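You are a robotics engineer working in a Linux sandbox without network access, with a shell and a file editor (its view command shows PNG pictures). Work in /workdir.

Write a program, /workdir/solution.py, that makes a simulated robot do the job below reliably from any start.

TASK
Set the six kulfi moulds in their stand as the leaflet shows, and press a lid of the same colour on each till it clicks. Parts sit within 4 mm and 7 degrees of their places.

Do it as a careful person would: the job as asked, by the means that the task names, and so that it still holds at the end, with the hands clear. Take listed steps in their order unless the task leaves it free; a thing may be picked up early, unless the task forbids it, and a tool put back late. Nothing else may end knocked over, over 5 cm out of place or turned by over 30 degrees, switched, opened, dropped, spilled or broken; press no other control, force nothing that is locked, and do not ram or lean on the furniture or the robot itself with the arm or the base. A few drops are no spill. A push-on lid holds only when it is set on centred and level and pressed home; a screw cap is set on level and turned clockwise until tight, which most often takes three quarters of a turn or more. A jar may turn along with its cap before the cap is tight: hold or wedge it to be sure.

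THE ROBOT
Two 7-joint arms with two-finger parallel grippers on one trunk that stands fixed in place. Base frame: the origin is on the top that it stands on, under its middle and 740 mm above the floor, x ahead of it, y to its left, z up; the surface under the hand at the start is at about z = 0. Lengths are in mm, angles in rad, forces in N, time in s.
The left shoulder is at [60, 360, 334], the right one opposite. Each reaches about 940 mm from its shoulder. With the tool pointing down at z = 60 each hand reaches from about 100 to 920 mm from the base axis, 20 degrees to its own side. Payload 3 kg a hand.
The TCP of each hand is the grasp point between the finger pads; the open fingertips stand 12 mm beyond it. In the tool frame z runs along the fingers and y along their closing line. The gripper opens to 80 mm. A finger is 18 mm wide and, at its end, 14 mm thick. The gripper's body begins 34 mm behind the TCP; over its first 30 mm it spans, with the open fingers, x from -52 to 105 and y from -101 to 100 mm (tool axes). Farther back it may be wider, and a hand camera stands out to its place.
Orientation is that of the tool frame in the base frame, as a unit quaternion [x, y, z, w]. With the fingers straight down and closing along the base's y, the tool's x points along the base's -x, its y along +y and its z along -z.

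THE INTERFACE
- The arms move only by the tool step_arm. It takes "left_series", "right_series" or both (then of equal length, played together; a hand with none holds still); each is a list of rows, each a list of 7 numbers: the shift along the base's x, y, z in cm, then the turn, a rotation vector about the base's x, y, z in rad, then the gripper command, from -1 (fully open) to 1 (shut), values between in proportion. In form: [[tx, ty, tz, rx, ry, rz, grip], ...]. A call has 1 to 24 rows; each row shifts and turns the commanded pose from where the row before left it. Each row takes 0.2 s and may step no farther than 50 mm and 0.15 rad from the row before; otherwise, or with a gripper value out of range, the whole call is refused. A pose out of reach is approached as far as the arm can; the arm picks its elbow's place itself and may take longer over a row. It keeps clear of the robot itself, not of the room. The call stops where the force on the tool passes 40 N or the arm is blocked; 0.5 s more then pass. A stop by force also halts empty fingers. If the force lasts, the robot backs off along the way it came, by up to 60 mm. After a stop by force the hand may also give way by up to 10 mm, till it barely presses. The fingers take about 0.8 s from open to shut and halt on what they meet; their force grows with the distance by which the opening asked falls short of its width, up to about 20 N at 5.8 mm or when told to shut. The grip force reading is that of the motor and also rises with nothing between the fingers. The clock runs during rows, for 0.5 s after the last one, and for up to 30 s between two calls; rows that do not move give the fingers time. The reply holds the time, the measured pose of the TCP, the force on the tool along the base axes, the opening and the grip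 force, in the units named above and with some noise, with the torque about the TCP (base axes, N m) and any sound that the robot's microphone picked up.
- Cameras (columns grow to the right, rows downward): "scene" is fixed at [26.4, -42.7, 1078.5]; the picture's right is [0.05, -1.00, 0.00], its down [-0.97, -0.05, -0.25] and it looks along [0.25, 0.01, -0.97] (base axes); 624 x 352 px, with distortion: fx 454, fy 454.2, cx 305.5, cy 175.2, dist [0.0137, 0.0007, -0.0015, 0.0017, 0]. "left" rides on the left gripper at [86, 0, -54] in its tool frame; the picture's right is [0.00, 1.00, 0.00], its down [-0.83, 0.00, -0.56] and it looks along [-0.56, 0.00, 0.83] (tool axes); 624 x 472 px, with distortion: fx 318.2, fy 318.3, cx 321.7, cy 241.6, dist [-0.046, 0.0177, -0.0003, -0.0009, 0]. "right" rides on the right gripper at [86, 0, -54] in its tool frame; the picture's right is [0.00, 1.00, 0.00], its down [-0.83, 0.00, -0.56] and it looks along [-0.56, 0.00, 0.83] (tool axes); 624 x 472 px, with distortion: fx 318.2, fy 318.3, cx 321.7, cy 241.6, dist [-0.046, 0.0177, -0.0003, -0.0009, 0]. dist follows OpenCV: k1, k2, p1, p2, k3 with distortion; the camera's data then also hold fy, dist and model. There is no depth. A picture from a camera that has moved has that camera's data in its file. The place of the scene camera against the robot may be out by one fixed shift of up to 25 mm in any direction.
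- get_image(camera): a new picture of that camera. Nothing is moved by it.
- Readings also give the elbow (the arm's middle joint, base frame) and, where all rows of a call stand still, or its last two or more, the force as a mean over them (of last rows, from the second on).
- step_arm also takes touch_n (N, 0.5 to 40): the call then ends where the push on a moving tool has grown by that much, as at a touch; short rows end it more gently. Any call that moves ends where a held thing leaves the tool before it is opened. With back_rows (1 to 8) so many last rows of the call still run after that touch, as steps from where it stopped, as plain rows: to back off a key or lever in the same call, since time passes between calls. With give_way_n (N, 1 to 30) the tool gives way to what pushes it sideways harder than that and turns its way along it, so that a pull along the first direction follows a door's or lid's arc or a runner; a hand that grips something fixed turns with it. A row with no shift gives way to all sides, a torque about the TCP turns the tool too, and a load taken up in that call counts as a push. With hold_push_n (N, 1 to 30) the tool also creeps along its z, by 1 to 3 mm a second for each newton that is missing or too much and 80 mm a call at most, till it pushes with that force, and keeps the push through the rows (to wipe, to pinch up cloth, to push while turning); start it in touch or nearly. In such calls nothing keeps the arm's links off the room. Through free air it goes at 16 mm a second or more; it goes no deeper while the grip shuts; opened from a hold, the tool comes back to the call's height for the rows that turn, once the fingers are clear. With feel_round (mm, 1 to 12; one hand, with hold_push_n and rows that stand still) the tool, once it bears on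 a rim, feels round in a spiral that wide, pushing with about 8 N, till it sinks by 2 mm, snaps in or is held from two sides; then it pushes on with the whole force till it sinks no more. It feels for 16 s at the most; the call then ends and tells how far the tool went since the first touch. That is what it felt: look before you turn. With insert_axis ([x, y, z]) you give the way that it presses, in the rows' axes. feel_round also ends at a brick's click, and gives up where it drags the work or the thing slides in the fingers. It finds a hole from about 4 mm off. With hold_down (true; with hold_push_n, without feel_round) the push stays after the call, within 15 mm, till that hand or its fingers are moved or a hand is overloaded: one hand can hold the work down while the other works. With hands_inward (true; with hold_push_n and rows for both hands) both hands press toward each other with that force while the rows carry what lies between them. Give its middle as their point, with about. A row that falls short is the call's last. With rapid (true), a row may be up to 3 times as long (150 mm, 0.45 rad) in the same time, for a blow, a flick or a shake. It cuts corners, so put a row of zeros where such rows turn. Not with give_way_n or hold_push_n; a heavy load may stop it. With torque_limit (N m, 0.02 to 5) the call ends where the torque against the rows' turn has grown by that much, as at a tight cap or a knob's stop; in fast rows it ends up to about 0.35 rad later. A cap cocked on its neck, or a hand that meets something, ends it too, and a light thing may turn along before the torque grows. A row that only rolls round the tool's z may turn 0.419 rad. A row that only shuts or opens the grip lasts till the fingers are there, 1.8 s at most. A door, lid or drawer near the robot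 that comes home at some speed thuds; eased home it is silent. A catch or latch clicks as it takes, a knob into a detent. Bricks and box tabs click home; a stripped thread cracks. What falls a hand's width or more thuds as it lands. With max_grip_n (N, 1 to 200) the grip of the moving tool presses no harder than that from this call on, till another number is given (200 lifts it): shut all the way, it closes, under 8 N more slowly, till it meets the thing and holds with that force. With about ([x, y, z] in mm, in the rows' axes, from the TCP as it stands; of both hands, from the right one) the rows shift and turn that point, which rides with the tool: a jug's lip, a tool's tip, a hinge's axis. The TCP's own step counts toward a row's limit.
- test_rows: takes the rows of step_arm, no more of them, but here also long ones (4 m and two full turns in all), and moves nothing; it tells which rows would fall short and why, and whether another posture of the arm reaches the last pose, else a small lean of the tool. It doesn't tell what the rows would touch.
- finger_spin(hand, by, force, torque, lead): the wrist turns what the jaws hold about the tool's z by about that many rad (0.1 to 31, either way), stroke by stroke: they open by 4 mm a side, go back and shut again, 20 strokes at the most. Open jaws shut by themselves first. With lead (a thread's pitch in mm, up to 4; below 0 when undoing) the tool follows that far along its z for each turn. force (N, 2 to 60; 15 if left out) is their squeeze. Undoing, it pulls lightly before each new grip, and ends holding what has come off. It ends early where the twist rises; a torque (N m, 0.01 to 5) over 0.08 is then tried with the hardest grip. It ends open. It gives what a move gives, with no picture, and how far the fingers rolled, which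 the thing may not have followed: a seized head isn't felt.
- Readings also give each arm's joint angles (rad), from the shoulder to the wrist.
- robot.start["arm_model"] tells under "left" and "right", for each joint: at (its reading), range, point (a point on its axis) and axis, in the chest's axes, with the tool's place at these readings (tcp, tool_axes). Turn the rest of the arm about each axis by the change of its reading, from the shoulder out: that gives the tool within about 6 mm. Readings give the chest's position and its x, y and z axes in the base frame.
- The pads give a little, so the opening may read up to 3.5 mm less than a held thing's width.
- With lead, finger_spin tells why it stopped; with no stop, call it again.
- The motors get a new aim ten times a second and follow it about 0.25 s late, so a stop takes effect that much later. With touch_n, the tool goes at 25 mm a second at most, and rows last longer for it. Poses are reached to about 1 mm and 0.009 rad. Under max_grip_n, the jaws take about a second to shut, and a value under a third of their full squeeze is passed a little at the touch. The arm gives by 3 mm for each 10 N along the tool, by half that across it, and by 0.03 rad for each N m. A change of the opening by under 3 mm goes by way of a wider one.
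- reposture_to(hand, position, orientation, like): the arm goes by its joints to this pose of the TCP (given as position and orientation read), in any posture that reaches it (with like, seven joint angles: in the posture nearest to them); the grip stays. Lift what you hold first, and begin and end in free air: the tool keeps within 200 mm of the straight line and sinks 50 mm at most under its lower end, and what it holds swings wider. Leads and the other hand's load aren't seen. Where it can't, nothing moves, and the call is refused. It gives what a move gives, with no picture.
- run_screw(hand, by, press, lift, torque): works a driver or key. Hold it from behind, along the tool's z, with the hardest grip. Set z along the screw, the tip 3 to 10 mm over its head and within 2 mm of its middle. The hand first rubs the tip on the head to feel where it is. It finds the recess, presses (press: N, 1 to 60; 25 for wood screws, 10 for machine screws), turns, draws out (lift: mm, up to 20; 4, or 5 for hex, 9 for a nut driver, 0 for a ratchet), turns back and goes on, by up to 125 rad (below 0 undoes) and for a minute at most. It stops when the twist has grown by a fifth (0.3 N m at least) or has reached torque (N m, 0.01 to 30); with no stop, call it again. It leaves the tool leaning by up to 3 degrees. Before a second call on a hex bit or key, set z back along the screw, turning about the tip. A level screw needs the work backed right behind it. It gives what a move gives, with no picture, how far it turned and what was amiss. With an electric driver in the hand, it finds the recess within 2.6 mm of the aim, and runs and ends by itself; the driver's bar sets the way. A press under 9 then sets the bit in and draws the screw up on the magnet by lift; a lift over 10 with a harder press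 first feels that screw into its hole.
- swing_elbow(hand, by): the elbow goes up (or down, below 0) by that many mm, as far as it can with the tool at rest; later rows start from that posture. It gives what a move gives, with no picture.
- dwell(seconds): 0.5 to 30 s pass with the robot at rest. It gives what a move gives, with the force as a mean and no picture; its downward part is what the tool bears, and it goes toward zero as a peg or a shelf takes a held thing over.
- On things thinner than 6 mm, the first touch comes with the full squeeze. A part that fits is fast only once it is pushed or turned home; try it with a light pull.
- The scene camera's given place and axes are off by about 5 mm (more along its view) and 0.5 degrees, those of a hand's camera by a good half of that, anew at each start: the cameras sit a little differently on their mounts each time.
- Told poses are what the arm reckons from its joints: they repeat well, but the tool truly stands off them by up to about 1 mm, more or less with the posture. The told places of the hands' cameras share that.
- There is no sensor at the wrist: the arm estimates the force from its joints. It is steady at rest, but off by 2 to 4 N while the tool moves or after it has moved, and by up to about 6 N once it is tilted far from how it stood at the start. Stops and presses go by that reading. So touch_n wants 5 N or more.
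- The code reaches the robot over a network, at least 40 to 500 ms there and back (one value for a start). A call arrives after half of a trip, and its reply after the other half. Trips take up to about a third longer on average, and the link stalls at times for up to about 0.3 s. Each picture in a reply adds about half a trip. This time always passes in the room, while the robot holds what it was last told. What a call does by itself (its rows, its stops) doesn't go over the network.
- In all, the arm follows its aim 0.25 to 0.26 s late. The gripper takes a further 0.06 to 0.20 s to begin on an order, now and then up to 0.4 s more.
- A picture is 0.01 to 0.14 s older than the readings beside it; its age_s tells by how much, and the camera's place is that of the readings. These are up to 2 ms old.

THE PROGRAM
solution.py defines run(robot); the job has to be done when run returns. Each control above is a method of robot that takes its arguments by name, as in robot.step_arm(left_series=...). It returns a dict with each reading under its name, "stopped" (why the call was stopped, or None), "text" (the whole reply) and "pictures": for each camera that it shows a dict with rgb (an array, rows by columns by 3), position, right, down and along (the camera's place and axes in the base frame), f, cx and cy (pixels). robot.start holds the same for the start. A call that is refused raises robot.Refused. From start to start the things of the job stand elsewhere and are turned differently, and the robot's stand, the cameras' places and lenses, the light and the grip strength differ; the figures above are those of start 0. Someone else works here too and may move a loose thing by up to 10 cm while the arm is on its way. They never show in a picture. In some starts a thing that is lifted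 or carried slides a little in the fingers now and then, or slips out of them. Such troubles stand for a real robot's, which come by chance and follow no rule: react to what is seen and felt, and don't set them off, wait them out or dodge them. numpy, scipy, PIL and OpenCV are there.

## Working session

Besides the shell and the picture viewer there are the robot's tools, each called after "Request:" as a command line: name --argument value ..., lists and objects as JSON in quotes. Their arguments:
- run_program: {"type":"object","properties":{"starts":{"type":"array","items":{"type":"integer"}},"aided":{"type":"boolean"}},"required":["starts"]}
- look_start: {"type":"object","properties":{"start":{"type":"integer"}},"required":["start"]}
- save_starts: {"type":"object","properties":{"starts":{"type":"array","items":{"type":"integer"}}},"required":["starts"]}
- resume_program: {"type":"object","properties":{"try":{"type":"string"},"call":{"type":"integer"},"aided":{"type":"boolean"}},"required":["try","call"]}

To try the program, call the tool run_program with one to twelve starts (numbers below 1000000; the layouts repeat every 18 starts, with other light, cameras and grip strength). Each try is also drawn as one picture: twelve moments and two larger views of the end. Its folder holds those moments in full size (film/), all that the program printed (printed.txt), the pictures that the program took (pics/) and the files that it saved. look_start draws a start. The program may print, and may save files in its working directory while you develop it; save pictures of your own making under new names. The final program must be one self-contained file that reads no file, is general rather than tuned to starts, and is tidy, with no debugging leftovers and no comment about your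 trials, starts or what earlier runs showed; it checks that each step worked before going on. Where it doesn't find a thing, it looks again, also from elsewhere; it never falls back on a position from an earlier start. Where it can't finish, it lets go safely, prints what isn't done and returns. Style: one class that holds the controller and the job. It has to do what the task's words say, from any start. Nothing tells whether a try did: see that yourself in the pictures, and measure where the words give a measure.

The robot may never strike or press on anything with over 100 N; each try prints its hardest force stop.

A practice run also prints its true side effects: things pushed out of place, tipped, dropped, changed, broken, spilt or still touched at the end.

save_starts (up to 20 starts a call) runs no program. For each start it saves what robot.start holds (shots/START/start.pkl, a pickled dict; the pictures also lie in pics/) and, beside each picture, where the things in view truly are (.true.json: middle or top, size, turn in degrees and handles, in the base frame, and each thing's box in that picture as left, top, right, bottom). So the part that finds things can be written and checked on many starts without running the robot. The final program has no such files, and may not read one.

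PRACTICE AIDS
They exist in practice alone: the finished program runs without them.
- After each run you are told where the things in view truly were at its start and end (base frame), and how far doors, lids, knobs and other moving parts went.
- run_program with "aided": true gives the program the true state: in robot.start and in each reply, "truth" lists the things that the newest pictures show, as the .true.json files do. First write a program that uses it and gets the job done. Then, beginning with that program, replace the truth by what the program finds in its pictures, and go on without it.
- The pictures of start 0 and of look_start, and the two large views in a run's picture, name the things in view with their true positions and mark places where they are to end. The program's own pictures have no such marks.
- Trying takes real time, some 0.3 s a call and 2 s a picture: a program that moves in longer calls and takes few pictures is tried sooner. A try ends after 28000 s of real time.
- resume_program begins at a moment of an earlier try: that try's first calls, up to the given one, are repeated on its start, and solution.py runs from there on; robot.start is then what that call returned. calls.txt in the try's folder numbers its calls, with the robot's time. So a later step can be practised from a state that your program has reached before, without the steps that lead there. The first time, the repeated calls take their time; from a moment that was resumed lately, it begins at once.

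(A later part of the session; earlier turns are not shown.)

```bash
cd /workdir && ls && wc -l src/*.py && cat build.sh && cat ed.py && cat src/a_head.py src/b_arms.py
```

```text
__pycache__
base.py
build.sh
debug_tail.py
diag.py
diag2.py
drop_tail.py
ed.py
err0.pkl
geo.py
lay.py
mont.py
nr.py
off.py
pics
runs
shots
solution.py
src
src_v1
start0
surv.py
t1.py
t10.py
t11.py
t12.py
t13.py
t14.py
t15.py
t2.py
t20.py
t21.py
t22.py
t23.py
t24.py
t3.py
t30.py
t31.py
t32.py
t33.py
t34.py
t35.py
t36.py
t37.py
t38.py
t4.py
t5.py
t6.py
t7.py
t8.py
t9.py
v
   84 src/a_head.py
  104 src/b_arms.py
  306 src/c_cam.py
  134 src/d_parts.py
   70 src/e_table.py
  158 src/f_plan.py
  105 src/g_survey.py
  385 src/h_job.py
 1346 total
#!/bin/sh
cd /workdir; cat src/*.py > solution.py
[ "$1" = final ] || cat debug_tail.py >> solution.py
[ "$1" = drop ] && cat drop_tail.py >> solution.py
python -m py_compile solution.py && wc -l solution.py
def sub(f,a,b):
    s=open(f).read(); assert s.count(a)==1,(f,a,s.count(a)); open(f,'w').write(s.replace(a,b))
def between(f,a,b,new):
    s=open(f).read(); i=s.index(a); k=s.index(b,i) if b else len(s); open(f,'w').write(s[:i]+new+s[k:])
H,B,C,D,T,P,S,J=['/workdir/src/%s.py'%n for n in 'a_head b_arms c_cam d_parts e_table f_plan g_survey h_job'.split()]
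"""Set six kulfi moulds in their stand as the leaflet shows, and press their lids on.

The hand cameras survey the table and read the leaflet. Each part is then fetched, measured in
the fingers, set in its place by sight and touch, and looked at once more.

Lengths are in mm. A tool pose is (x, y, z, yaw, pitch, roll); at no pitch and roll the fingers
point down, and a positive pitch raises the camera's side.
"""
import itertools
from collections import Counter
from contextlib import suppress
from types import SimpleNamespace as Record

import cv2
import numpy as np
from scipy import ndimage
from scipy.optimize import least_squares
from scipy.spatial import KDTree
from scipy.spatial.transform import Rotation

UP = np.array([0.0, 0.0, 1.0])
RISE = np.array([0.0, 0.0, 1.0, 0.0, 0.0, 0.0])

# The set. A part's origin is the middle of its top, and its z runs up its axis.
COLOURS = {"yellow": (33, 62, 0.36), "green": (70, 165, 0.14), "pink": (305, 357, 0.16)}  # hues, least saturation
PROFILE = {"mould": ((21.5, 0.0), (22.6, -1.0), (16.2, -78.0)),
           "lid": ((24.0, 0.0), (25.5, -1.7), (25.5, -16.5))}
MOUTH, FILLING = (20.6, 0.0), (20.5, -2.9)  # inside a mould
HEIGHT = {"mould": 78.0, "lid": 16.5}
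RADIUS = {"mould": 22.5, "lid": 25.5}
SEATED = {"mould": 85.0, "lid": 90.5}
ATTITUDES = {"mould": ((0.0, 1), (0.4, 8), (0.9, 16), (1.49, 24)),  # tilts, and in how many directions
             "lid": ((0.0, 1), (0.4, 6), (0.9, 10), (1.57, 16))}
STAND_HALF, STAND_TOP, PLATE, HOLE_RADIUS = (112.0, 74.0), 46.0, 2.0, 20.7
HOLES = [(u, v) for v in (36.0, -36.0) for u in (72.0, 0.0, -72.0)]
PLACES = [f"{row} {column}" for row in ("back", "front") for column in ("right", "middle", "left")]

# What else is on the table.
TRAY_HALF, TRAY_FLOOR, TRAY_RIM = (125.0, 90.0), 4.0, 13.0
LEAFLET_HALF, LEAFLET_HEIGHT, LEAFLET_DEPTH, LEAFLET_LEAN = 210.0, 265.0, 193.0, 0.53
DISCS = [(0.0, y, z) for z in (86.5, 42.0) for y in (-171.7, -127.0, -82.3)]  # the leaflet's picture of HOLES
TABLE = (100.0, 740.0, -700.0, 700.0)
SPACE = np.moveaxis(np.mgrid[100:820:10.0, -760:760:10.0, 0:140:15.0], 0, -1)  # where other things may stand

# The robot.
SIDE = {"left": 1.0, "right": -1.0}
OTHER = {"left": "right", "right": "left"}
SHOULDER, UPPER_ARM, FOREARM = np.array([60.0, 360.0, 334.0]), 326.6, 392.8
HAND_BOXES = [((-34, -103, -100), (34, 103, -33)), ((30, -22, -100), (108, 22, -46)),
              ((-52, -60, -100), (-30, 60, -42)), ((-70, -70, -270), (50, 70, -100))]
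HIGH = 350.0
POSTURE = [0.0, -0.27, 0.0, 2.28, 0.0, 1.73, 0.0]  # the joints of a parked arm
MEETING = (400.0, 0.0, 320.0)  # where one hand passes a part to the other
PITCHES = (0.0, 0.2, -0.2, 0.35, -0.45, 0.5, 0.65, -0.7, 0.8, 1.0, 1.15)  # of the tool against a part's axis
VIEWPOINTS = [(480, 330, 0.25), (450, 60, 0.15), (400, 140, 0.6), (390, 420, 0.6)]  # x, y to the side, pitch
GRIP_DEPTH = {"mould": 12.0, "lid": 2.0}
OPENING = {"mould": 64.0, "lid": 68.0}
HOVER = {"mould": 165.0, "lid": 120.0}
TRIES = 7


class KulfiJob:
    """The controller of both arms and their cameras, and the job itself."""

    class Setback(Exception):
        """A step did not go as planned."""

    def __init__(self, robot):
        self.robot = robot
        self.reading = robot.start
        self.heard = []
        self.grip = dict.fromkeys(SIDE, -1.0)
        self.mounts = {hand: self.set_up_camera(hand) for hand in SIDE}
        self.stand = None
        self.leaflet = None
        self.trays = []
        self.clutter = np.ones(SPACE.shape[:3], bool)
        self.parts = []
        self.seated = {}
        self.clicked = set()
        self.held = None
        self.failures = []
        self.surveys = 0

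    # ------------------------------------------------------------------ arms

    @staticmethod
    def tool_axes(pose):
        return Rotation.from_euler("ZXY", (pose[3], pose[5], np.pi + pose[4])).as_matrix()

    @staticmethod
    def azimuth(hand, point):
        return np.arctan2(point[1] - SIDE[hand] * SHOULDER[1], point[0] - SHOULDER[0])

    def unwound(self, hand, point, yaw):
        """The yaw, give or take whole turns, that lies within the wrist's range at this point."""
        middle = self.azimuth(hand, point) - SIDE[hand] * np.pi / 4
        return middle + (yaw - middle + np.pi) % (2 * np.pi) - np.pi

    def pose_of(self, hand, tcp, tool):
        yaw, roll, pitch = Rotation.from_matrix(tool).as_euler("ZXY")
        return np.array([*tcp, self.unwound(hand, tcp, yaw), pitch % (2 * np.pi) - np.pi, roll])

    def pose(self, hand):
        tool = Rotation.from_quat(self.reading[f"{hand}_orientation"]).as_matrix()
        return self.pose_of(hand, self.reading[f"{hand}_position"], tool)

    def gap(self, hand):
        return float(self.reading[f"{hand}_finger_gap"])

    @staticmethod
    def spaced(start, goals, step, swing):
        """Poses along the straight lines through the goals, no farther apart than step and swing."""
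        poses = []
        for goal in goals:
            change = goal - start
            count = int(max(np.linalg.norm(change[:3]) / step, np.abs(change[3:]).sum() / swing)) + 1
            poses += [start + change * k / count for k in range(1, count + 1)]
            start = goal
        return poses

    def rows(self, hand, start, poses):
        rows = []
        for a, b in zip([start, *poses], poses):
            turn = Rotation.from_matrix(self.tool_axes(b) @ self.tool_axes(a).T).as_rotvec()
            rows.append([float(value) for value in (*(b[:3] - a[:3]) / 10, *turn, self.grip[hand])])
        return rows

    def send(self, hand, rows, **options):
        """Play rows on one arm; tell why it stopped early, if it did."""
        for first in range(0, len(rows), 24):
            self.reading = self.robot.step_arm(**{f"{hand}_series": rows[first:first + 24]}, **options)
            if self.reading.get("heard"):
                self.heard.append(str(self.reading["heard"]))
            if self.reading["stopped"]:
                return self.reading["stopped"]
        return None

    def glide(self, hand, goals, step=45.0, **options):
        """Move through the goals in straight lines, resting at each; tell why it stopped, if it did."""
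        start, poses = self.pose(hand), []
        for a, b in zip([start, *goals], goals):
            poses += self.spaced(a, [b], step, 0.145) + [b]
        return self.send(hand, self.rows(hand, start, poses), **options)

    def move(self, hand, goals, **options):
        """Move through free air."""
        stopped = self.glide(hand, goals, **options)
        miss = self.pose(hand) - goals[-1]
        if stopped or np.linalg.norm(miss[:3]) > 8 or np.abs(miss[3:]).max() > 0.06:
            raise self.Setback(f"the {hand} hand didn't arrive: {stopped or 'out of reach'}")

    def settle(self, hand, goal, tolerance):
        """Move a short way, and correct until the tool stands right over the goal."""
        self.move(hand, [goal], step=15.0)
        for _ in range(5):
            miss = goal - self.pose(hand)
            if np.linalg.norm(miss[:2]) < tolerance:
                break
            self.move(hand, [goal - 0.3 * miss])

    def swing(self, hand, tcp, tool, like=None):
        """Go by the joints to a pose high over the table; tell whether the arm got there."""
        try:
            self.reading = self.robot.reposture_to(
                hand=hand, position=tcp.tolist(), orientation=Rotation.from_matrix(tool).as_quat().tolist(),
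                like=like or list(self.reading[f"{hand}_joint angles"]))
        except self.robot.Refused:
            return False
        return np.linalg.norm(self.pose(hand)[:3] - tcp) < 8

    def set_fingers(self, hand, gap):
        self.grip[hand] = 1 - gap / 40
        pose = self.pose(hand)
        self.send(hand, self.rows(hand, pose, [pose]))

    def in_reach(self, hand, goals):
        """Whether the robot says that it can follow this way."""
        start = self.pose(hand)
        poses = self.spaced(start, goals, 120.0, 0.6)
        if len(poses) > 24:
            return False
        try:
            reply = self.robot.test_rows(**{f"{hand}_series": self.rows(hand, start, poses)})
        except self.robot.Refused:
            return False
        return "fall short" not in reply["text"]
```

```bash
cd /workdir && cat src/c_cam.py src/d_parts.py
```

```text
    # ------------------------------------------------------------------ cameras

    def set_up_camera(self, hand):
        """Take a hand camera's mount and white balance from the start's picture."""
        picture = self.robot.start["pictures"][hand]
        tcp, tool = self.pose(hand)[:3], self.tool_axes(self.pose(hand))
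        axes = np.array([picture["right"], picture["down"], picture["along"]], float)
        rgb = np.asarray(picture["rgb"], np.float32).reshape(-1, 3)[::7]
        rgb = rgb[(rgb.max(1) < 245) & (rgb.min(1) > 50)]
        gain = np.ones(3, np.float32)
        for spread in (0.3, 0.15):
            shown = rgb * gain
            grey = rgb[np.ptp(shown, axis=1) < spread * shown.max(1)]
            if len(grey) > 200:
                gain = 1 / np.median(grey / grey.mean(1, keepdims=True), axis=0)
        return Record(place=tool.T @ (picture["position"] - tcp), gain=gain, error=np.zeros(6), known=False,
                      axes=Rotation.from_matrix(axes @ tool).as_matrix())

    def make_view(self, hand, picture, tcp, gap):
        """A picture with the tool's pose, its colours in balance and the fingers masked."""
        mount = self.mounts[hand]
        axes = np.array([picture["right"], picture["down"], picture["along"]], float)
        raw = np.asarray(picture["rgb"], np.float32) / 255
        clipped = np.clip((raw.min(2, keepdims=True) - 0.85) / 0.13, 0, 1)
        rgb = raw * (mount.gain * (1 - clipped) + clipped)
        red, green, blue = np.moveaxis(rgb, 2, 0)
        hue, saturation, value = cv2.split(cv2.cvtColor(cv2.GaussianBlur(rgb, (0, 0), 0.6), cv2.COLOR_RGB2HSV))
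        colours = {name: ((hue > low) & (hue < high) & (saturation > least) & (value > 0.06)).astype(np.float32)
                   for name, (low, high, least) in COLOURS.items()}
        view = Record(hand=hand, tcp=np.array(tcp, float), lens=picture, rgb=rgb, colours=colours,
                      hue=hue, saturation=saturation, value=value,
                      tool=Rotation.from_matrix(axes.T @ mount.axes).as_matrix(),
                      tones=np.dstack([(red + green + blue) / 3, red - green, green - blue]),
                      clear=np.ones(rgb.shape[:2], np.uint8))
        for side in (1, -1):
            corners = [(x * wide, side * (gap / 2 + y), z) for x in (-1, 1)
                       for wide, y, z in ((10, -2, 13), (10, 16, 13), (10, -2, -9), (14, 2, -40), (14, 32, -40))]
            self.blank(view, view.clear, view.tcp + np.array(corners) @ view.tool.T)
        return view

    def look(self, hand):
        picture = self.robot.get_image(camera=hand)["pictures"][hand]
        return self.make_view(hand, picture, self.pose(hand)[:3], self.gap(hand))

    def eye(self, view, error=None):
        """The camera's place and its axes (as rows) for a view."""
        mount = self.mounts[view.hand]
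        error = mount.error if error is None else error
        tool = view.tool @ Rotation.from_rotvec(error[3:]).as_matrix()
        return view.tcp + view.tool @ (mount.place + error[:3]), mount.axes @ tool.T

    def project(self, view, points, error=None):
        """Pixels of points in the base frame; what lies outside the lens's field lands far off."""
        origin, axes = self.eye(view, error)
        x, y, depth = np.moveaxis((np.asarray(points, float) - origin) @ axes.T, -1, 0)
        depth = np.maximum(depth, np.hypot(x, y) / 6 + 1e-6)
        x, y = x / depth, y / depth
        lens = view.lens
        k1, k2, p1, p2, k3 = lens.get("dist", np.zeros(5))
        r2 = np.minimum(x * x + y * y, 2.0)
        scale = 1 + r2 * (k1 + r2 * (k2 + r2 * k3))
        u = x * scale + 2 * p1 * x * y + p2 * (r2 + 2 * x * x)
        v = y * scale + 2 * p2 * x * y + p1 * (r2 + 2 * y * y)
        return np.stack([lens["f"] * u + lens["cx"], lens.get("fy", lens["f"]) * v + lens["cy"]], -1)

    def rays(self, view, pixels):
        """The directions in which these pixels look, in the base frame."""
        lens = view.lens
        matrix = np.array([[lens["f"], 0, lens["cx"]], [0, lens.get("fy", lens["f"]), lens["cy"]], [0, 0, 1]])
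        flat = cv2.undistortPoints(np.array(pixels, float)[:, None], matrix, np.array(lens.get("dist", np.zeros(5))))
        return np.c_[flat[:, 0], np.ones(len(flat))] @ self.eye(view)[1]

    @staticmethod
    def patches(view, colour, largest, least_fill):
        """The centres of the patches of a colour in a picture."""
        mask = view.colours[colour].astype(np.uint8) * view.clear
        _, _, stats, centres = cv2.connectedComponentsWithStats(mask)
        return [centre for centre, (_, _, width, height, area) in zip(centres[1:], stats[1:])
                if 80 < area < largest and area > least_fill * width * height]

    def blank(self, view, mask, points):
        """Clear the outline of a convex body in a picture's mask."""
        hull = cv2.convexHull(self.project(view, points).astype(np.float32))
        cv2.fillConvexPoly(mask, np.round(hull).astype(np.int32), 0)

    @staticmethod
    def sample(image, pixels):
        """The image at an array of pixel places; 0 outside it."""
        grid = np.asarray(pixels, np.float32).reshape(len(pixels), -1, 2)
        return cv2.remap(image, grid, None, cv2.INTER_LINEAR).reshape(pixels.shape[:-1] + image.shape[2:])

    # ------------------------------------------------------------------ edge models

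    @staticmethod
    def turn(yaw):
        c, s = np.cos(yaw), np.sin(yaw)
        return np.array([[c, -s, 0.0], [s, c, 0.0], [0.0, 0.0, 1.0]])

    @staticmethod
    def ring(radius, z, count=60):
        """Points of a level circle, and its outward directions."""
        angle = np.arange(count) * 2 * np.pi / count
        outward = np.stack([np.cos(angle), np.sin(angle), np.zeros(count)], 1)
        return radius * outward + z * UP, outward

    @staticmethod
    def rectangle(half, z, corner=3.0, step=5.0):
        """Points along the sides of a level rectangle, and its outward directions."""
        points, outward = [], []
        for k, sign in itertools.product((0, 1), (1, -1)):
            normal, along = sign * np.eye(3)[k], np.eye(3)[1 - k]
            span = half[1 - k] - corner
            for t in np.linspace(-span, span, int(2 * span / step)):
                points.append(half[k] * normal + t * along + z * UP)
                outward.append(normal)
        return np.array(points), np.array(outward)

    def stand_edges(self, eye=None):
        """The top plate's edges with their tangents; its lower edges too where the eye sees them."""
        circle, outward = self.ring(HOLE_RADIUS, 0, 32)
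        pieces = [self.rectangle(STAND_HALF, 0)] + [(circle + (u, v, 0), -outward) for hole, (u, v) in enumerate(HOLES)
                                                    if (hole, "mould") not in self.seated]
        points, outward = (np.vstack(column) for column in zip(*pieces))
        if eye is not None:
            shown = np.sum(outward * (eye - points), 1) > 0.2 * eye[2]
            points, outward = np.vstack([points, points[shown] - PLATE * UP]), np.vstack([outward, outward[shown]])
        return points, np.cross(UP, outward)

    def filled_stand_edges(self, eye=None):
        """The stand's edges, and those of the tops of the parts that sit in it."""
        pieces = [self.stand_edges(eye)]
        for hole, kind in self.seated:
            if kind == "lid" or (hole, "lid") not in self.seated:
                circle, outward = self.ring(RADIUS[kind] - 0.5, SEATED[kind] - STAND_TOP - 1, 32)
                pieces.append((circle + (*HOLES[hole], 0), np.cross(UP, outward)))
        return [np.vstack(column) for column in zip(*pieces)]

    def tray_edges(self, eye=None):
        pieces = [self.rectangle(np.subtract(TRAY_HALF, inset), 0, corner=18.0) for inset in (0.0, 3.0)]
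        points, outward = (np.vstack(column) for column in zip(*pieces))
        return points, np.cross(UP, outward)

    def part_edges(self, kind, eye, lowest=-np.inf):
        """A part's outline and the edge of its top face, as seen from the eye in the part's frame."""
        profile = PROFILE[kind]
        rings = [self.ring(radius, z) for radius, z in profile]
        outward = rings[0][1]
        around = np.cross(UP, outward)
        facing = [np.full(len(outward), eye[2])]
        for (r0, z0), (r1, z1), (points, _) in zip(profile, profile[1:], rings):
            facing.append(np.sum(((z0 - z1) * outward + (r1 - r0) * UP) * (eye - points), 1))
        facing.append(np.full(len(outward), profile[-1][1] - eye[2]))
        pieces = []
        for k, (points, _) in enumerate(rings):
            shown = (facing[k] > 0) != (facing[k + 1] > 0)
            if kind == "lid" and k != 1:
                shown |= facing[0 if k == 0 else -1] > 0
            pieces.append((points[shown], around[shown]))
        wall, (top, foot) = facing[2], (rings[1][0], rings[2][0])
        for i in np.flatnonzero((wall > 0) != np.roll(wall > 0, -1)):
            j = (i + 1) % len(wall)
            share = wall[i] / (wall[i] - wall[j])
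            a, b = (ends[i] + share * (ends[j] - ends[i]) for ends in (top, foot))
            steps = np.arange(2.0, np.linalg.norm(b - a) - 1, 3.0)[:, None]
            along = (b - a) / np.linalg.norm(b - a)
            pieces.append((a + steps * along, np.tile(along, (len(steps), 1))))
        if kind == "mould" and eye[2] > 0:
            mouth, filling = self.ring(*MOUTH)[0], self.ring(*FILLING)[0]
            far = np.sum(outward * (eye - mouth), 1) < 0
            pieces.append((np.where(far[:, None], filling, mouth), around))
        points, tangents = (np.vstack(column) for column in zip(*pieces))
        return points[points[:, 2] > lowest], tangents[points[:, 2] > lowest]

    # ------------------------------------------------------------------ finding and fitting models

    def edge_lines(self, view, points, tangents, reach):
        """The strength of colour edges along lines across a model's edges."""
        pixels = self.project(view, points)
        along = self.project(view, points + 0.1 * tangents) - pixels
        along /= np.linalg.norm(along, axis=1, keepdims=True) + 1e-9
        normals = along[:, ::-1] * (1, -1)
        offsets = np.arange(-np.ceil(reach) - 3, np.ceil(reach) + 3.1, 0.25)
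        lines = pixels[:, None] + offsets[:, None] * normals[:, None]
        tones = sum(self.sample(view.tones, lines + shift * along[:, None]) for shift in (-1, 0, 1)) / 3
        slope = ndimage.gaussian_filter1d(tones, 2.0, axis=1, order=1, mode="nearest") * 4
        strength = np.linalg.norm(slope, axis=2)
        clear = ndimage.minimum_filter1d(self.sample(view.clear, lines), 17, axis=1) > 0
        return Record(pixels=pixels, normals=normals, offsets=offsets, strength=strength * clear, clear=clear)

    @staticmethod
    def nearest_edges(lines, expected, window):
        """For each line the offset of the best edge near the expected one, and how far to trust it."""
        strength, rows = lines.strength, np.arange(len(expected))
        peak = (strength > np.roll(strength, 1, 1)) & (strength >= np.roll(strength, -1, 1))
        peak[:, [0, -1]] = False
        score = peak * strength * np.exp(-0.5 * ((lines.offsets - expected[:, None]) / window) ** 2)
        best = np.clip(score.argmax(1), 1, strength.shape[1] - 2)
        a, b, c = (strength[rows, best + k] for k in (-1, 0, 1))
        found = lines.offsets[best] + 0.25 * np.clip(0.5 * (c - a) / (2 * b - a - c + 1e-9), -1, 1)
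        trust = b * b / (b * b + 0.02 ** 2) * (np.abs(found - expected) < 2.5 * window) * (score.max(1) > 0)
        return found, trust

    def fit(self, view, edges, place, guess, span):
        """Fit an edge model's pose: search a grid within span of the guess, then refine.

        place(values) gives the model's origin and axes, edges(eye) its edges in its own frame.
        """
        guess, span = np.array(guess, float), np.array(span, float)
        values = guess.copy()
        for stage in range(4):
            origin, axes = place(values)
            local, tangents = edges(axes.T @ (self.eye(view)[0] - origin))
            pixels = self.project(view, origin + local @ axes.T)
            moved = [place(values + step) for step in np.diag(span) * 0.01]
            motion = np.stack([(self.project(view, o + local @ a.T) - pixels) * 100 for o, a in moved], 2)
            reach = min(np.abs(motion).sum(2).max(), 40.0) if stage == 0 else 3.0
            lines = self.edge_lines(view, origin + local @ axes.T, tangents @ axes.T, reach)
            seen = lines.clear[:, len(lines.offsets) // 2]
            if seen.sum() < 12:
                return Record(values=guess, support=0.0, seen=0.0, place=place(guess))
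            jacobian = np.einsum("ni,nik->nk", lines.normals, motion)
            change = self.grid_search(lines, jacobian, seen) if stage == 0 else np.zeros(len(span))
            for window in ((1.5, 1.0) if stage < 2 else (1.0, 0.7)):
                found, trust = self.nearest_edges(lines, jacobian @ change, window)
                for _ in range(3):
                    weight = trust / (1 + ((found - jacobian @ change) / (0.5 * window)) ** 2)
                    weighted = jacobian.T * weight
                    change = np.linalg.solve(weighted @ jacobian + np.eye(len(span)),
                                             weighted @ found - (values - guess) / span)
            values = values + change * span
        close = trust * (np.abs(found - jacobian @ change) < 1.0)
        return Record(values=values, place=place(values), support=close[seen].mean(), seen=seen.mean(),
                      local=local, normals=lines.normals, weight=weight,
                      pixels=lines.pixels + found[:, None] * lines.normals)

    @staticmethod
    def grid_search(lines, jacobian, seen):
        """The change, within plus or minus one for each value, that puts most of a model on edges."""
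        sway = np.sqrt(np.mean(jacobian[seen] ** 2, 0))
        step = max(0.7, (np.prod(2 * sway + 1) / 6000) ** (1 / len(sway)))
        axes = [np.linspace(-1, 1, 2 * int(round(s / step)) + 1) if s > step / 2 else [0.0] for s in sway]
        grid = np.array(list(itertools.product(*axes)))
        votes = ndimage.gaussian_filter1d(lines.strength / (lines.strength + 0.03), 2 * step, axis=1)
        index = np.round((grid @ jacobian.T - lines.offsets[0]) * 4).astype(int)
        score = votes[np.arange(len(votes)), np.clip(index, 0, votes.shape[1] - 1)].mean(1)
        return grid[np.argmax(score * (1 - 0.02 * np.sum(grid ** 2, 1)))]

    def top_view(self, view, z, step):
        """The directions of a picture's edges, laid out on the level plane at height z."""
        origin = self.eye(view)[0]
        reach = 1.6 * origin[2]
        x = np.arange(max(origin[0] - reach, TABLE[0]), min(origin[0] + reach, TABLE[1]), step)
        y = np.arange(max(origin[1] - reach, TABLE[2]), min(origin[1] + reach, TABLE[3]), step)
        points = np.stack(np.broadcast_arrays(x[:, None], y[None], z), -1)
        pixels = self.project(view, points)
        blur = max(0.3, 0.4 * step * view.lens["f"] / (origin[2] - z))
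        tones = cv2.GaussianBlur(self.sample(cv2.GaussianBlur(view.tones, (0, 0), blur), pixels), (0, 0), 0.7)
        clear = cv2.erode(self.sample(view.clear, pixels), np.ones((5, 5), np.uint8))
        dx, dy = np.gradient(tones, axis=(0, 1))
        energy = np.sum(dx * dx + dy * dy, 2)
        scale = clear / (energy + 0.025 ** 2)
        return Record(x=x, y=y, step=step, field=(np.sum(dx * dx - dy * dy, 2) * scale, np.sum(2 * dx * dy, 2) * scale))

    @staticmethod
    def match(top, points, tangents):
        """How well level edges fit a top view, for every place of their origin."""
        half = int(np.abs(points[:, :2]).max() / top.step) + 2
        rows, columns = (np.round(points[:, :2] / top.step).astype(int) + half).T
        pattern = (tangents[:, 1] ** 2 - tangents[:, 0] ** 2, -2 * tangents[:, 0] * tangents[:, 1])
        score = 0
        for field, weights in zip(top.field, pattern):
            kernel = np.zeros((2 * half + 1,) * 2, np.float32)
            np.add.at(kernel, (rows, columns), weights)
            score = score + cv2.filter2D(field.astype(np.float32), -1, kernel, borderType=cv2.BORDER_CONSTANT)
        return score

    def level_place(self, values):
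        """The pose of something level, from its x, y, z and yaw."""
        return np.array(values[:3]), self.turn(values[3])

    def find_level(self, view, edges, z, leeway, heading=0.0):
        """Search a whole picture for a level model at height z, turned up to a quarter turn from the heading."""
        points, tangents = edges()
        layers = [(self.top_view(view, z + rise, 3.0), points[:, 2] == rise) for rise in np.unique(points[:, 2])]
        peaks = []
        for yaw in heading + np.radians(np.arange(-90, 90, 2.5)):
            axes = self.turn(yaw)
            score = sum(self.match(top, points[on] @ axes.T, tangents[on] @ axes.T) for top, on in layers)
            i, j = np.unravel_index(score.argmax(), score.shape)
            peaks.append((score[i, j], layers[0][0].x[i], layers[0][0].y[j], z, yaw))
        return self.fit(view, edges, self.level_place, max(peaks)[1:], (5, 5, leeway, 0.03))

    def adjust_mount(self, hand, fits):
        """Find the camera's true seat from views of the stand at several turns of the wrist."""
        def misfit(values):
            origin, axes = self.level_place((*values[:2], STAND_TOP, values[2]))
            errors = [np.sqrt(fit.weight) * np.sum(fit.normals * (
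                self.project(view, origin + fit.local @ axes.T, values[3:]) - fit.pixels), 1) for view, fit in fits]
            return np.concatenate(errors + [values[3:] / (5.0, 5.0, 5.0, 0.006, 0.006, 0.002)])

        x, y, _, yaw = fits[0][1].values
        best = least_squares(misfit, [x, y, yaw, *self.mounts[hand].error],
                             x_scale=[1, 1, 0.01, 1, 1, 1, 0.003, 0.003, 0.003])
        self.mounts[hand].error = best.x[3:]
        return best.x[:3], np.sqrt(np.mean(best.fun ** 2))


    # ------------------------------------------------------------------ moulds and lids in a picture

    def body(self, part, margin=0.0):
        """Points on the circles of a part, in the base frame."""
        local = np.vstack([self.ring(radius + margin, z + margin * (1 if z > -5 else -1), 24)[0]
                           for radius, z in PROFILE[part.kind][1:]])
        return part.origin + local @ part.axes.T

    def known_parts(self):
        return [*self.parts, *self.seated.values()]

    def without(self, view, parts=(), bodies=()):
        """The view with some parts, and other bodies given by their corners, masked."""
        masked = Record(**{**vars(view), "clear": view.clear.copy()})
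        for points in [*bodies, *(self.body(part, 1.5) for part in parts)]:
            self.blank(view, masked.clear, points)
        return masked

    def colour_at(self, view, kind, origin, axes, lowest=-np.inf):
        """The colour that a part's skin shows at this pose, and on what share of it."""
        eye = axes.T @ (self.eye(view)[0] - origin)
        (r0, z0), (r1, z1) = PROFILE[kind][1:]
        glancing = abs(eye[2]) < 0.68 * np.linalg.norm(eye)  # gloss then hides the colour of the top
        points = [self.ring(radius, 0, 24)[0] for radius in ((21.6,) if kind == "mould" else (8, 15, 21))
                  if not glancing]
        for share in ((0.1, 0.25, 0.4, 0.55, 0.7) if kind == "mould" else (0.4,)):
            circle, outward = self.ring(r0 + share * (r1 - r0), z0 + share * (z1 - z0), 24)
            ray = (eye - circle) / np.linalg.norm(eye - circle, axis=1, keepdims=True)
            facing = np.sum((outward + (r1 - r0) / (z0 - z1) * UP) * ray, 1)
            points.append(circle[(facing > 0.12) & (circle[:, 2] > lowest)])
        pixels = self.project(view, origin + np.vstack(points + [np.zeros((0, 3))]) @ axes.T)
        pixels = pixels[self.sample(view.clear, pixels) > 0] if len(pixels) else pixels
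        if len(pixels) < 6:
            return None, 0.0
        shares = {name: self.sample(mask, pixels).mean() for name, mask in view.colours.items()}
        return max(shares.items(), key=lambda item: item[1])

    def fit_part(self, view, kind, place, guess, span, lowest=-np.inf):
        """Fit a part's pose; its score tells how well edges and colour bear the fit out."""
        part = self.fit(view, lambda eye: self.part_edges(kind, eye, lowest), place, guess, span)
        part.kind, (part.origin, part.axes) = kind, part.place
        part.colour, share = self.colour_at(view, kind, part.origin, part.axes, lowest)
        part.score = part.support * min(1.0, share / 0.7)
        part.distance = np.linalg.norm(part.origin - self.eye(view)[0])
        return part

    @staticmethod
    def upright_place(values):
        return np.array(values), np.eye(3)

    def find_upright_parts(self, view):
        """The moulds and lids that stand on the table or on a tray."""
        parts = []
        for kind in PROFILE:
            z = HEIGHT[kind] + TRAY_FLOOR / 2
            top = self.top_view(view, z, 2.0)
            circle, outward = self.ring(RADIUS[kind] - 1.2, 0)
            score = self.match(top, circle, np.cross(UP, outward)) / len(circle)
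            for i, j in np.argwhere((score > 0.25) & (score == ndimage.maximum_filter(score, 9))):
                guess = np.array([top.x[i], top.y[j], z])
                if self.colour_at(view, kind, guess, np.eye(3))[1] > 0.4:
                    parts.append(self.fit_part(view, kind, self.upright_place, guess, (4, 4, 2)))
        return parts

    def locate_parts(self, views):
        """The parts on which two views from different places agree."""
        sightings = [(part, self.eye(view)[0]) for view in views
                     for part in self.find_upright_parts(view) if part.score > (0.5 if part.kind == "lid" else 0.4)]
        pairs = [(a, b) for (a, here), (b, there) in itertools.combinations(sightings, 2)
                 if (a.kind, a.colour) == (b.kind, b.colour) and np.linalg.norm(here - there) > 90
                 and np.linalg.norm((a.origin - b.origin)[:2]) < 6]
        parts = []
        for pair in sorted(pairs, key=lambda pair: -pair[0].score - pair[1].score):
            part = min(pair, key=lambda part: part.distance)
            if all(np.linalg.norm((part.origin - other.origin)[:2]) > 35 for other in parts):
                parts.append(part)
        return parts

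    def fit_loose(self, view, part, span, lean):
        """Fit a part in any attitude, from a guess at it."""
        def place(values):
            axes = part.axes @ Rotation.from_rotvec((values[3], values[4], 0.0)).as_matrix()
            return values[:3] + HEIGHT[part.kind] / 2 * axes[:, 2], axes

        middle = part.origin - HEIGHT[part.kind] / 2 * part.axes[:, 2]
        return self.fit_part(view, part.kind, place, (*middle, 0.0, 0.0), (*span, lean, lean))

    @staticmethod
    def turned_over(part):
        return Record(**{**vars(part), "origin": part.origin - HEIGHT[part.kind] * part.axes[:, 2],
                         "axes": part.axes * (1, -1, -1)})

    def hollowness(self, view, lid):
        """How much darker a band is, on the far side of a lid's upper face, than what lies on both sides of it."""
        x, y, _ = (lid.origin - self.eye(view)[0]) @ lid.axes
        angles, radii = np.arctan2(y, x) + np.linspace(-0.7, 0.7, 15), np.arange(4.0, 25.0, 0.5)
        local = radii[:, None, None] * np.c_[np.cos(angles), np.sin(angles), 0 * angles]
        shade = np.median(self.sample(view.tones, self.project(view, lid.origin + local @ lid.axes.T))[..., 0], 1)
        banks = np.minimum(np.maximum.accumulate(shade), np.maximum.accumulate(shade[::-1])[::-1])
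        return np.max(1 - shade / (banks + 1e-6))

    def colour_spots(self, views, colour):
        """Places at which the lines of sight to patches of a colour meet, each with the two views."""
        sights = [(view, self.eye(view)[0], self.rays(view, [centre])[0])
                  for view in views for centre in self.patches(view, colour, 6000, 0.3)]
        meetings = []
        for (first, a, u), (second, b, v) in itertools.combinations(sights, 2):
            if np.linalg.norm(a - b) > 90:
                s, t = np.linalg.lstsq(np.c_[u, -v], b - a, rcond=None)[0]
                spot, miss = (a + s * u + b + t * v) / 2, np.linalg.norm(a + s * u - b - t * v)
                if miss < 12 and -5 < spot[2] < 115 and spot[0] > TABLE[0]:
                    meetings.append((s + t + 20 * miss, spot, (first, second) if s < t else (second, first)))
        spots = []
        for _, spot, pair in sorted(meetings, key=lambda meeting: meeting[0]):
            if all(np.linalg.norm(spot - other) > 15 for other, _ in spots):
                spots.append((spot, pair))
        return spots[:6]

    def find_stray(self, views, kind, colour):
        """A part that may have fallen over or landed on something; or None."""
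        attitudes = [Rotation.from_euler("ZY", (heading, tilt)).as_matrix() for tilt, count in ATTITUDES[kind]
                     for heading in np.arange(count) * 2 * np.pi / count]
        found = []
        for spot, (near, far) in self.colour_spots(views, colour):
            guesses = [Record(kind=kind, origin=spot + HEIGHT[kind] / 2 * axes[:, 2], axes=axes) for axes in attitudes]
            fits = [self.fit_loose(near, guess, (6, 6, 6), 0.15) for guess in guesses]
            for fit in sorted(fits, key=lambda fit: -fit.score)[:4]:
                check = self.fit_loose(far, fit, (3, 3, 3), 0.08)
                part = self.fit_loose(near, check, (1, 1, 1), 0.03)
                if part.colour == check.colour == colour and self.body(part)[:, 2].min() > -8:
                    found.append((min(part.score, check.score) * min(1.0, part.seen / 0.6), part))
        score, part = max(found, key=lambda item: item[0], default=(0.0, None))
        return part if score > 0.4 else None
```

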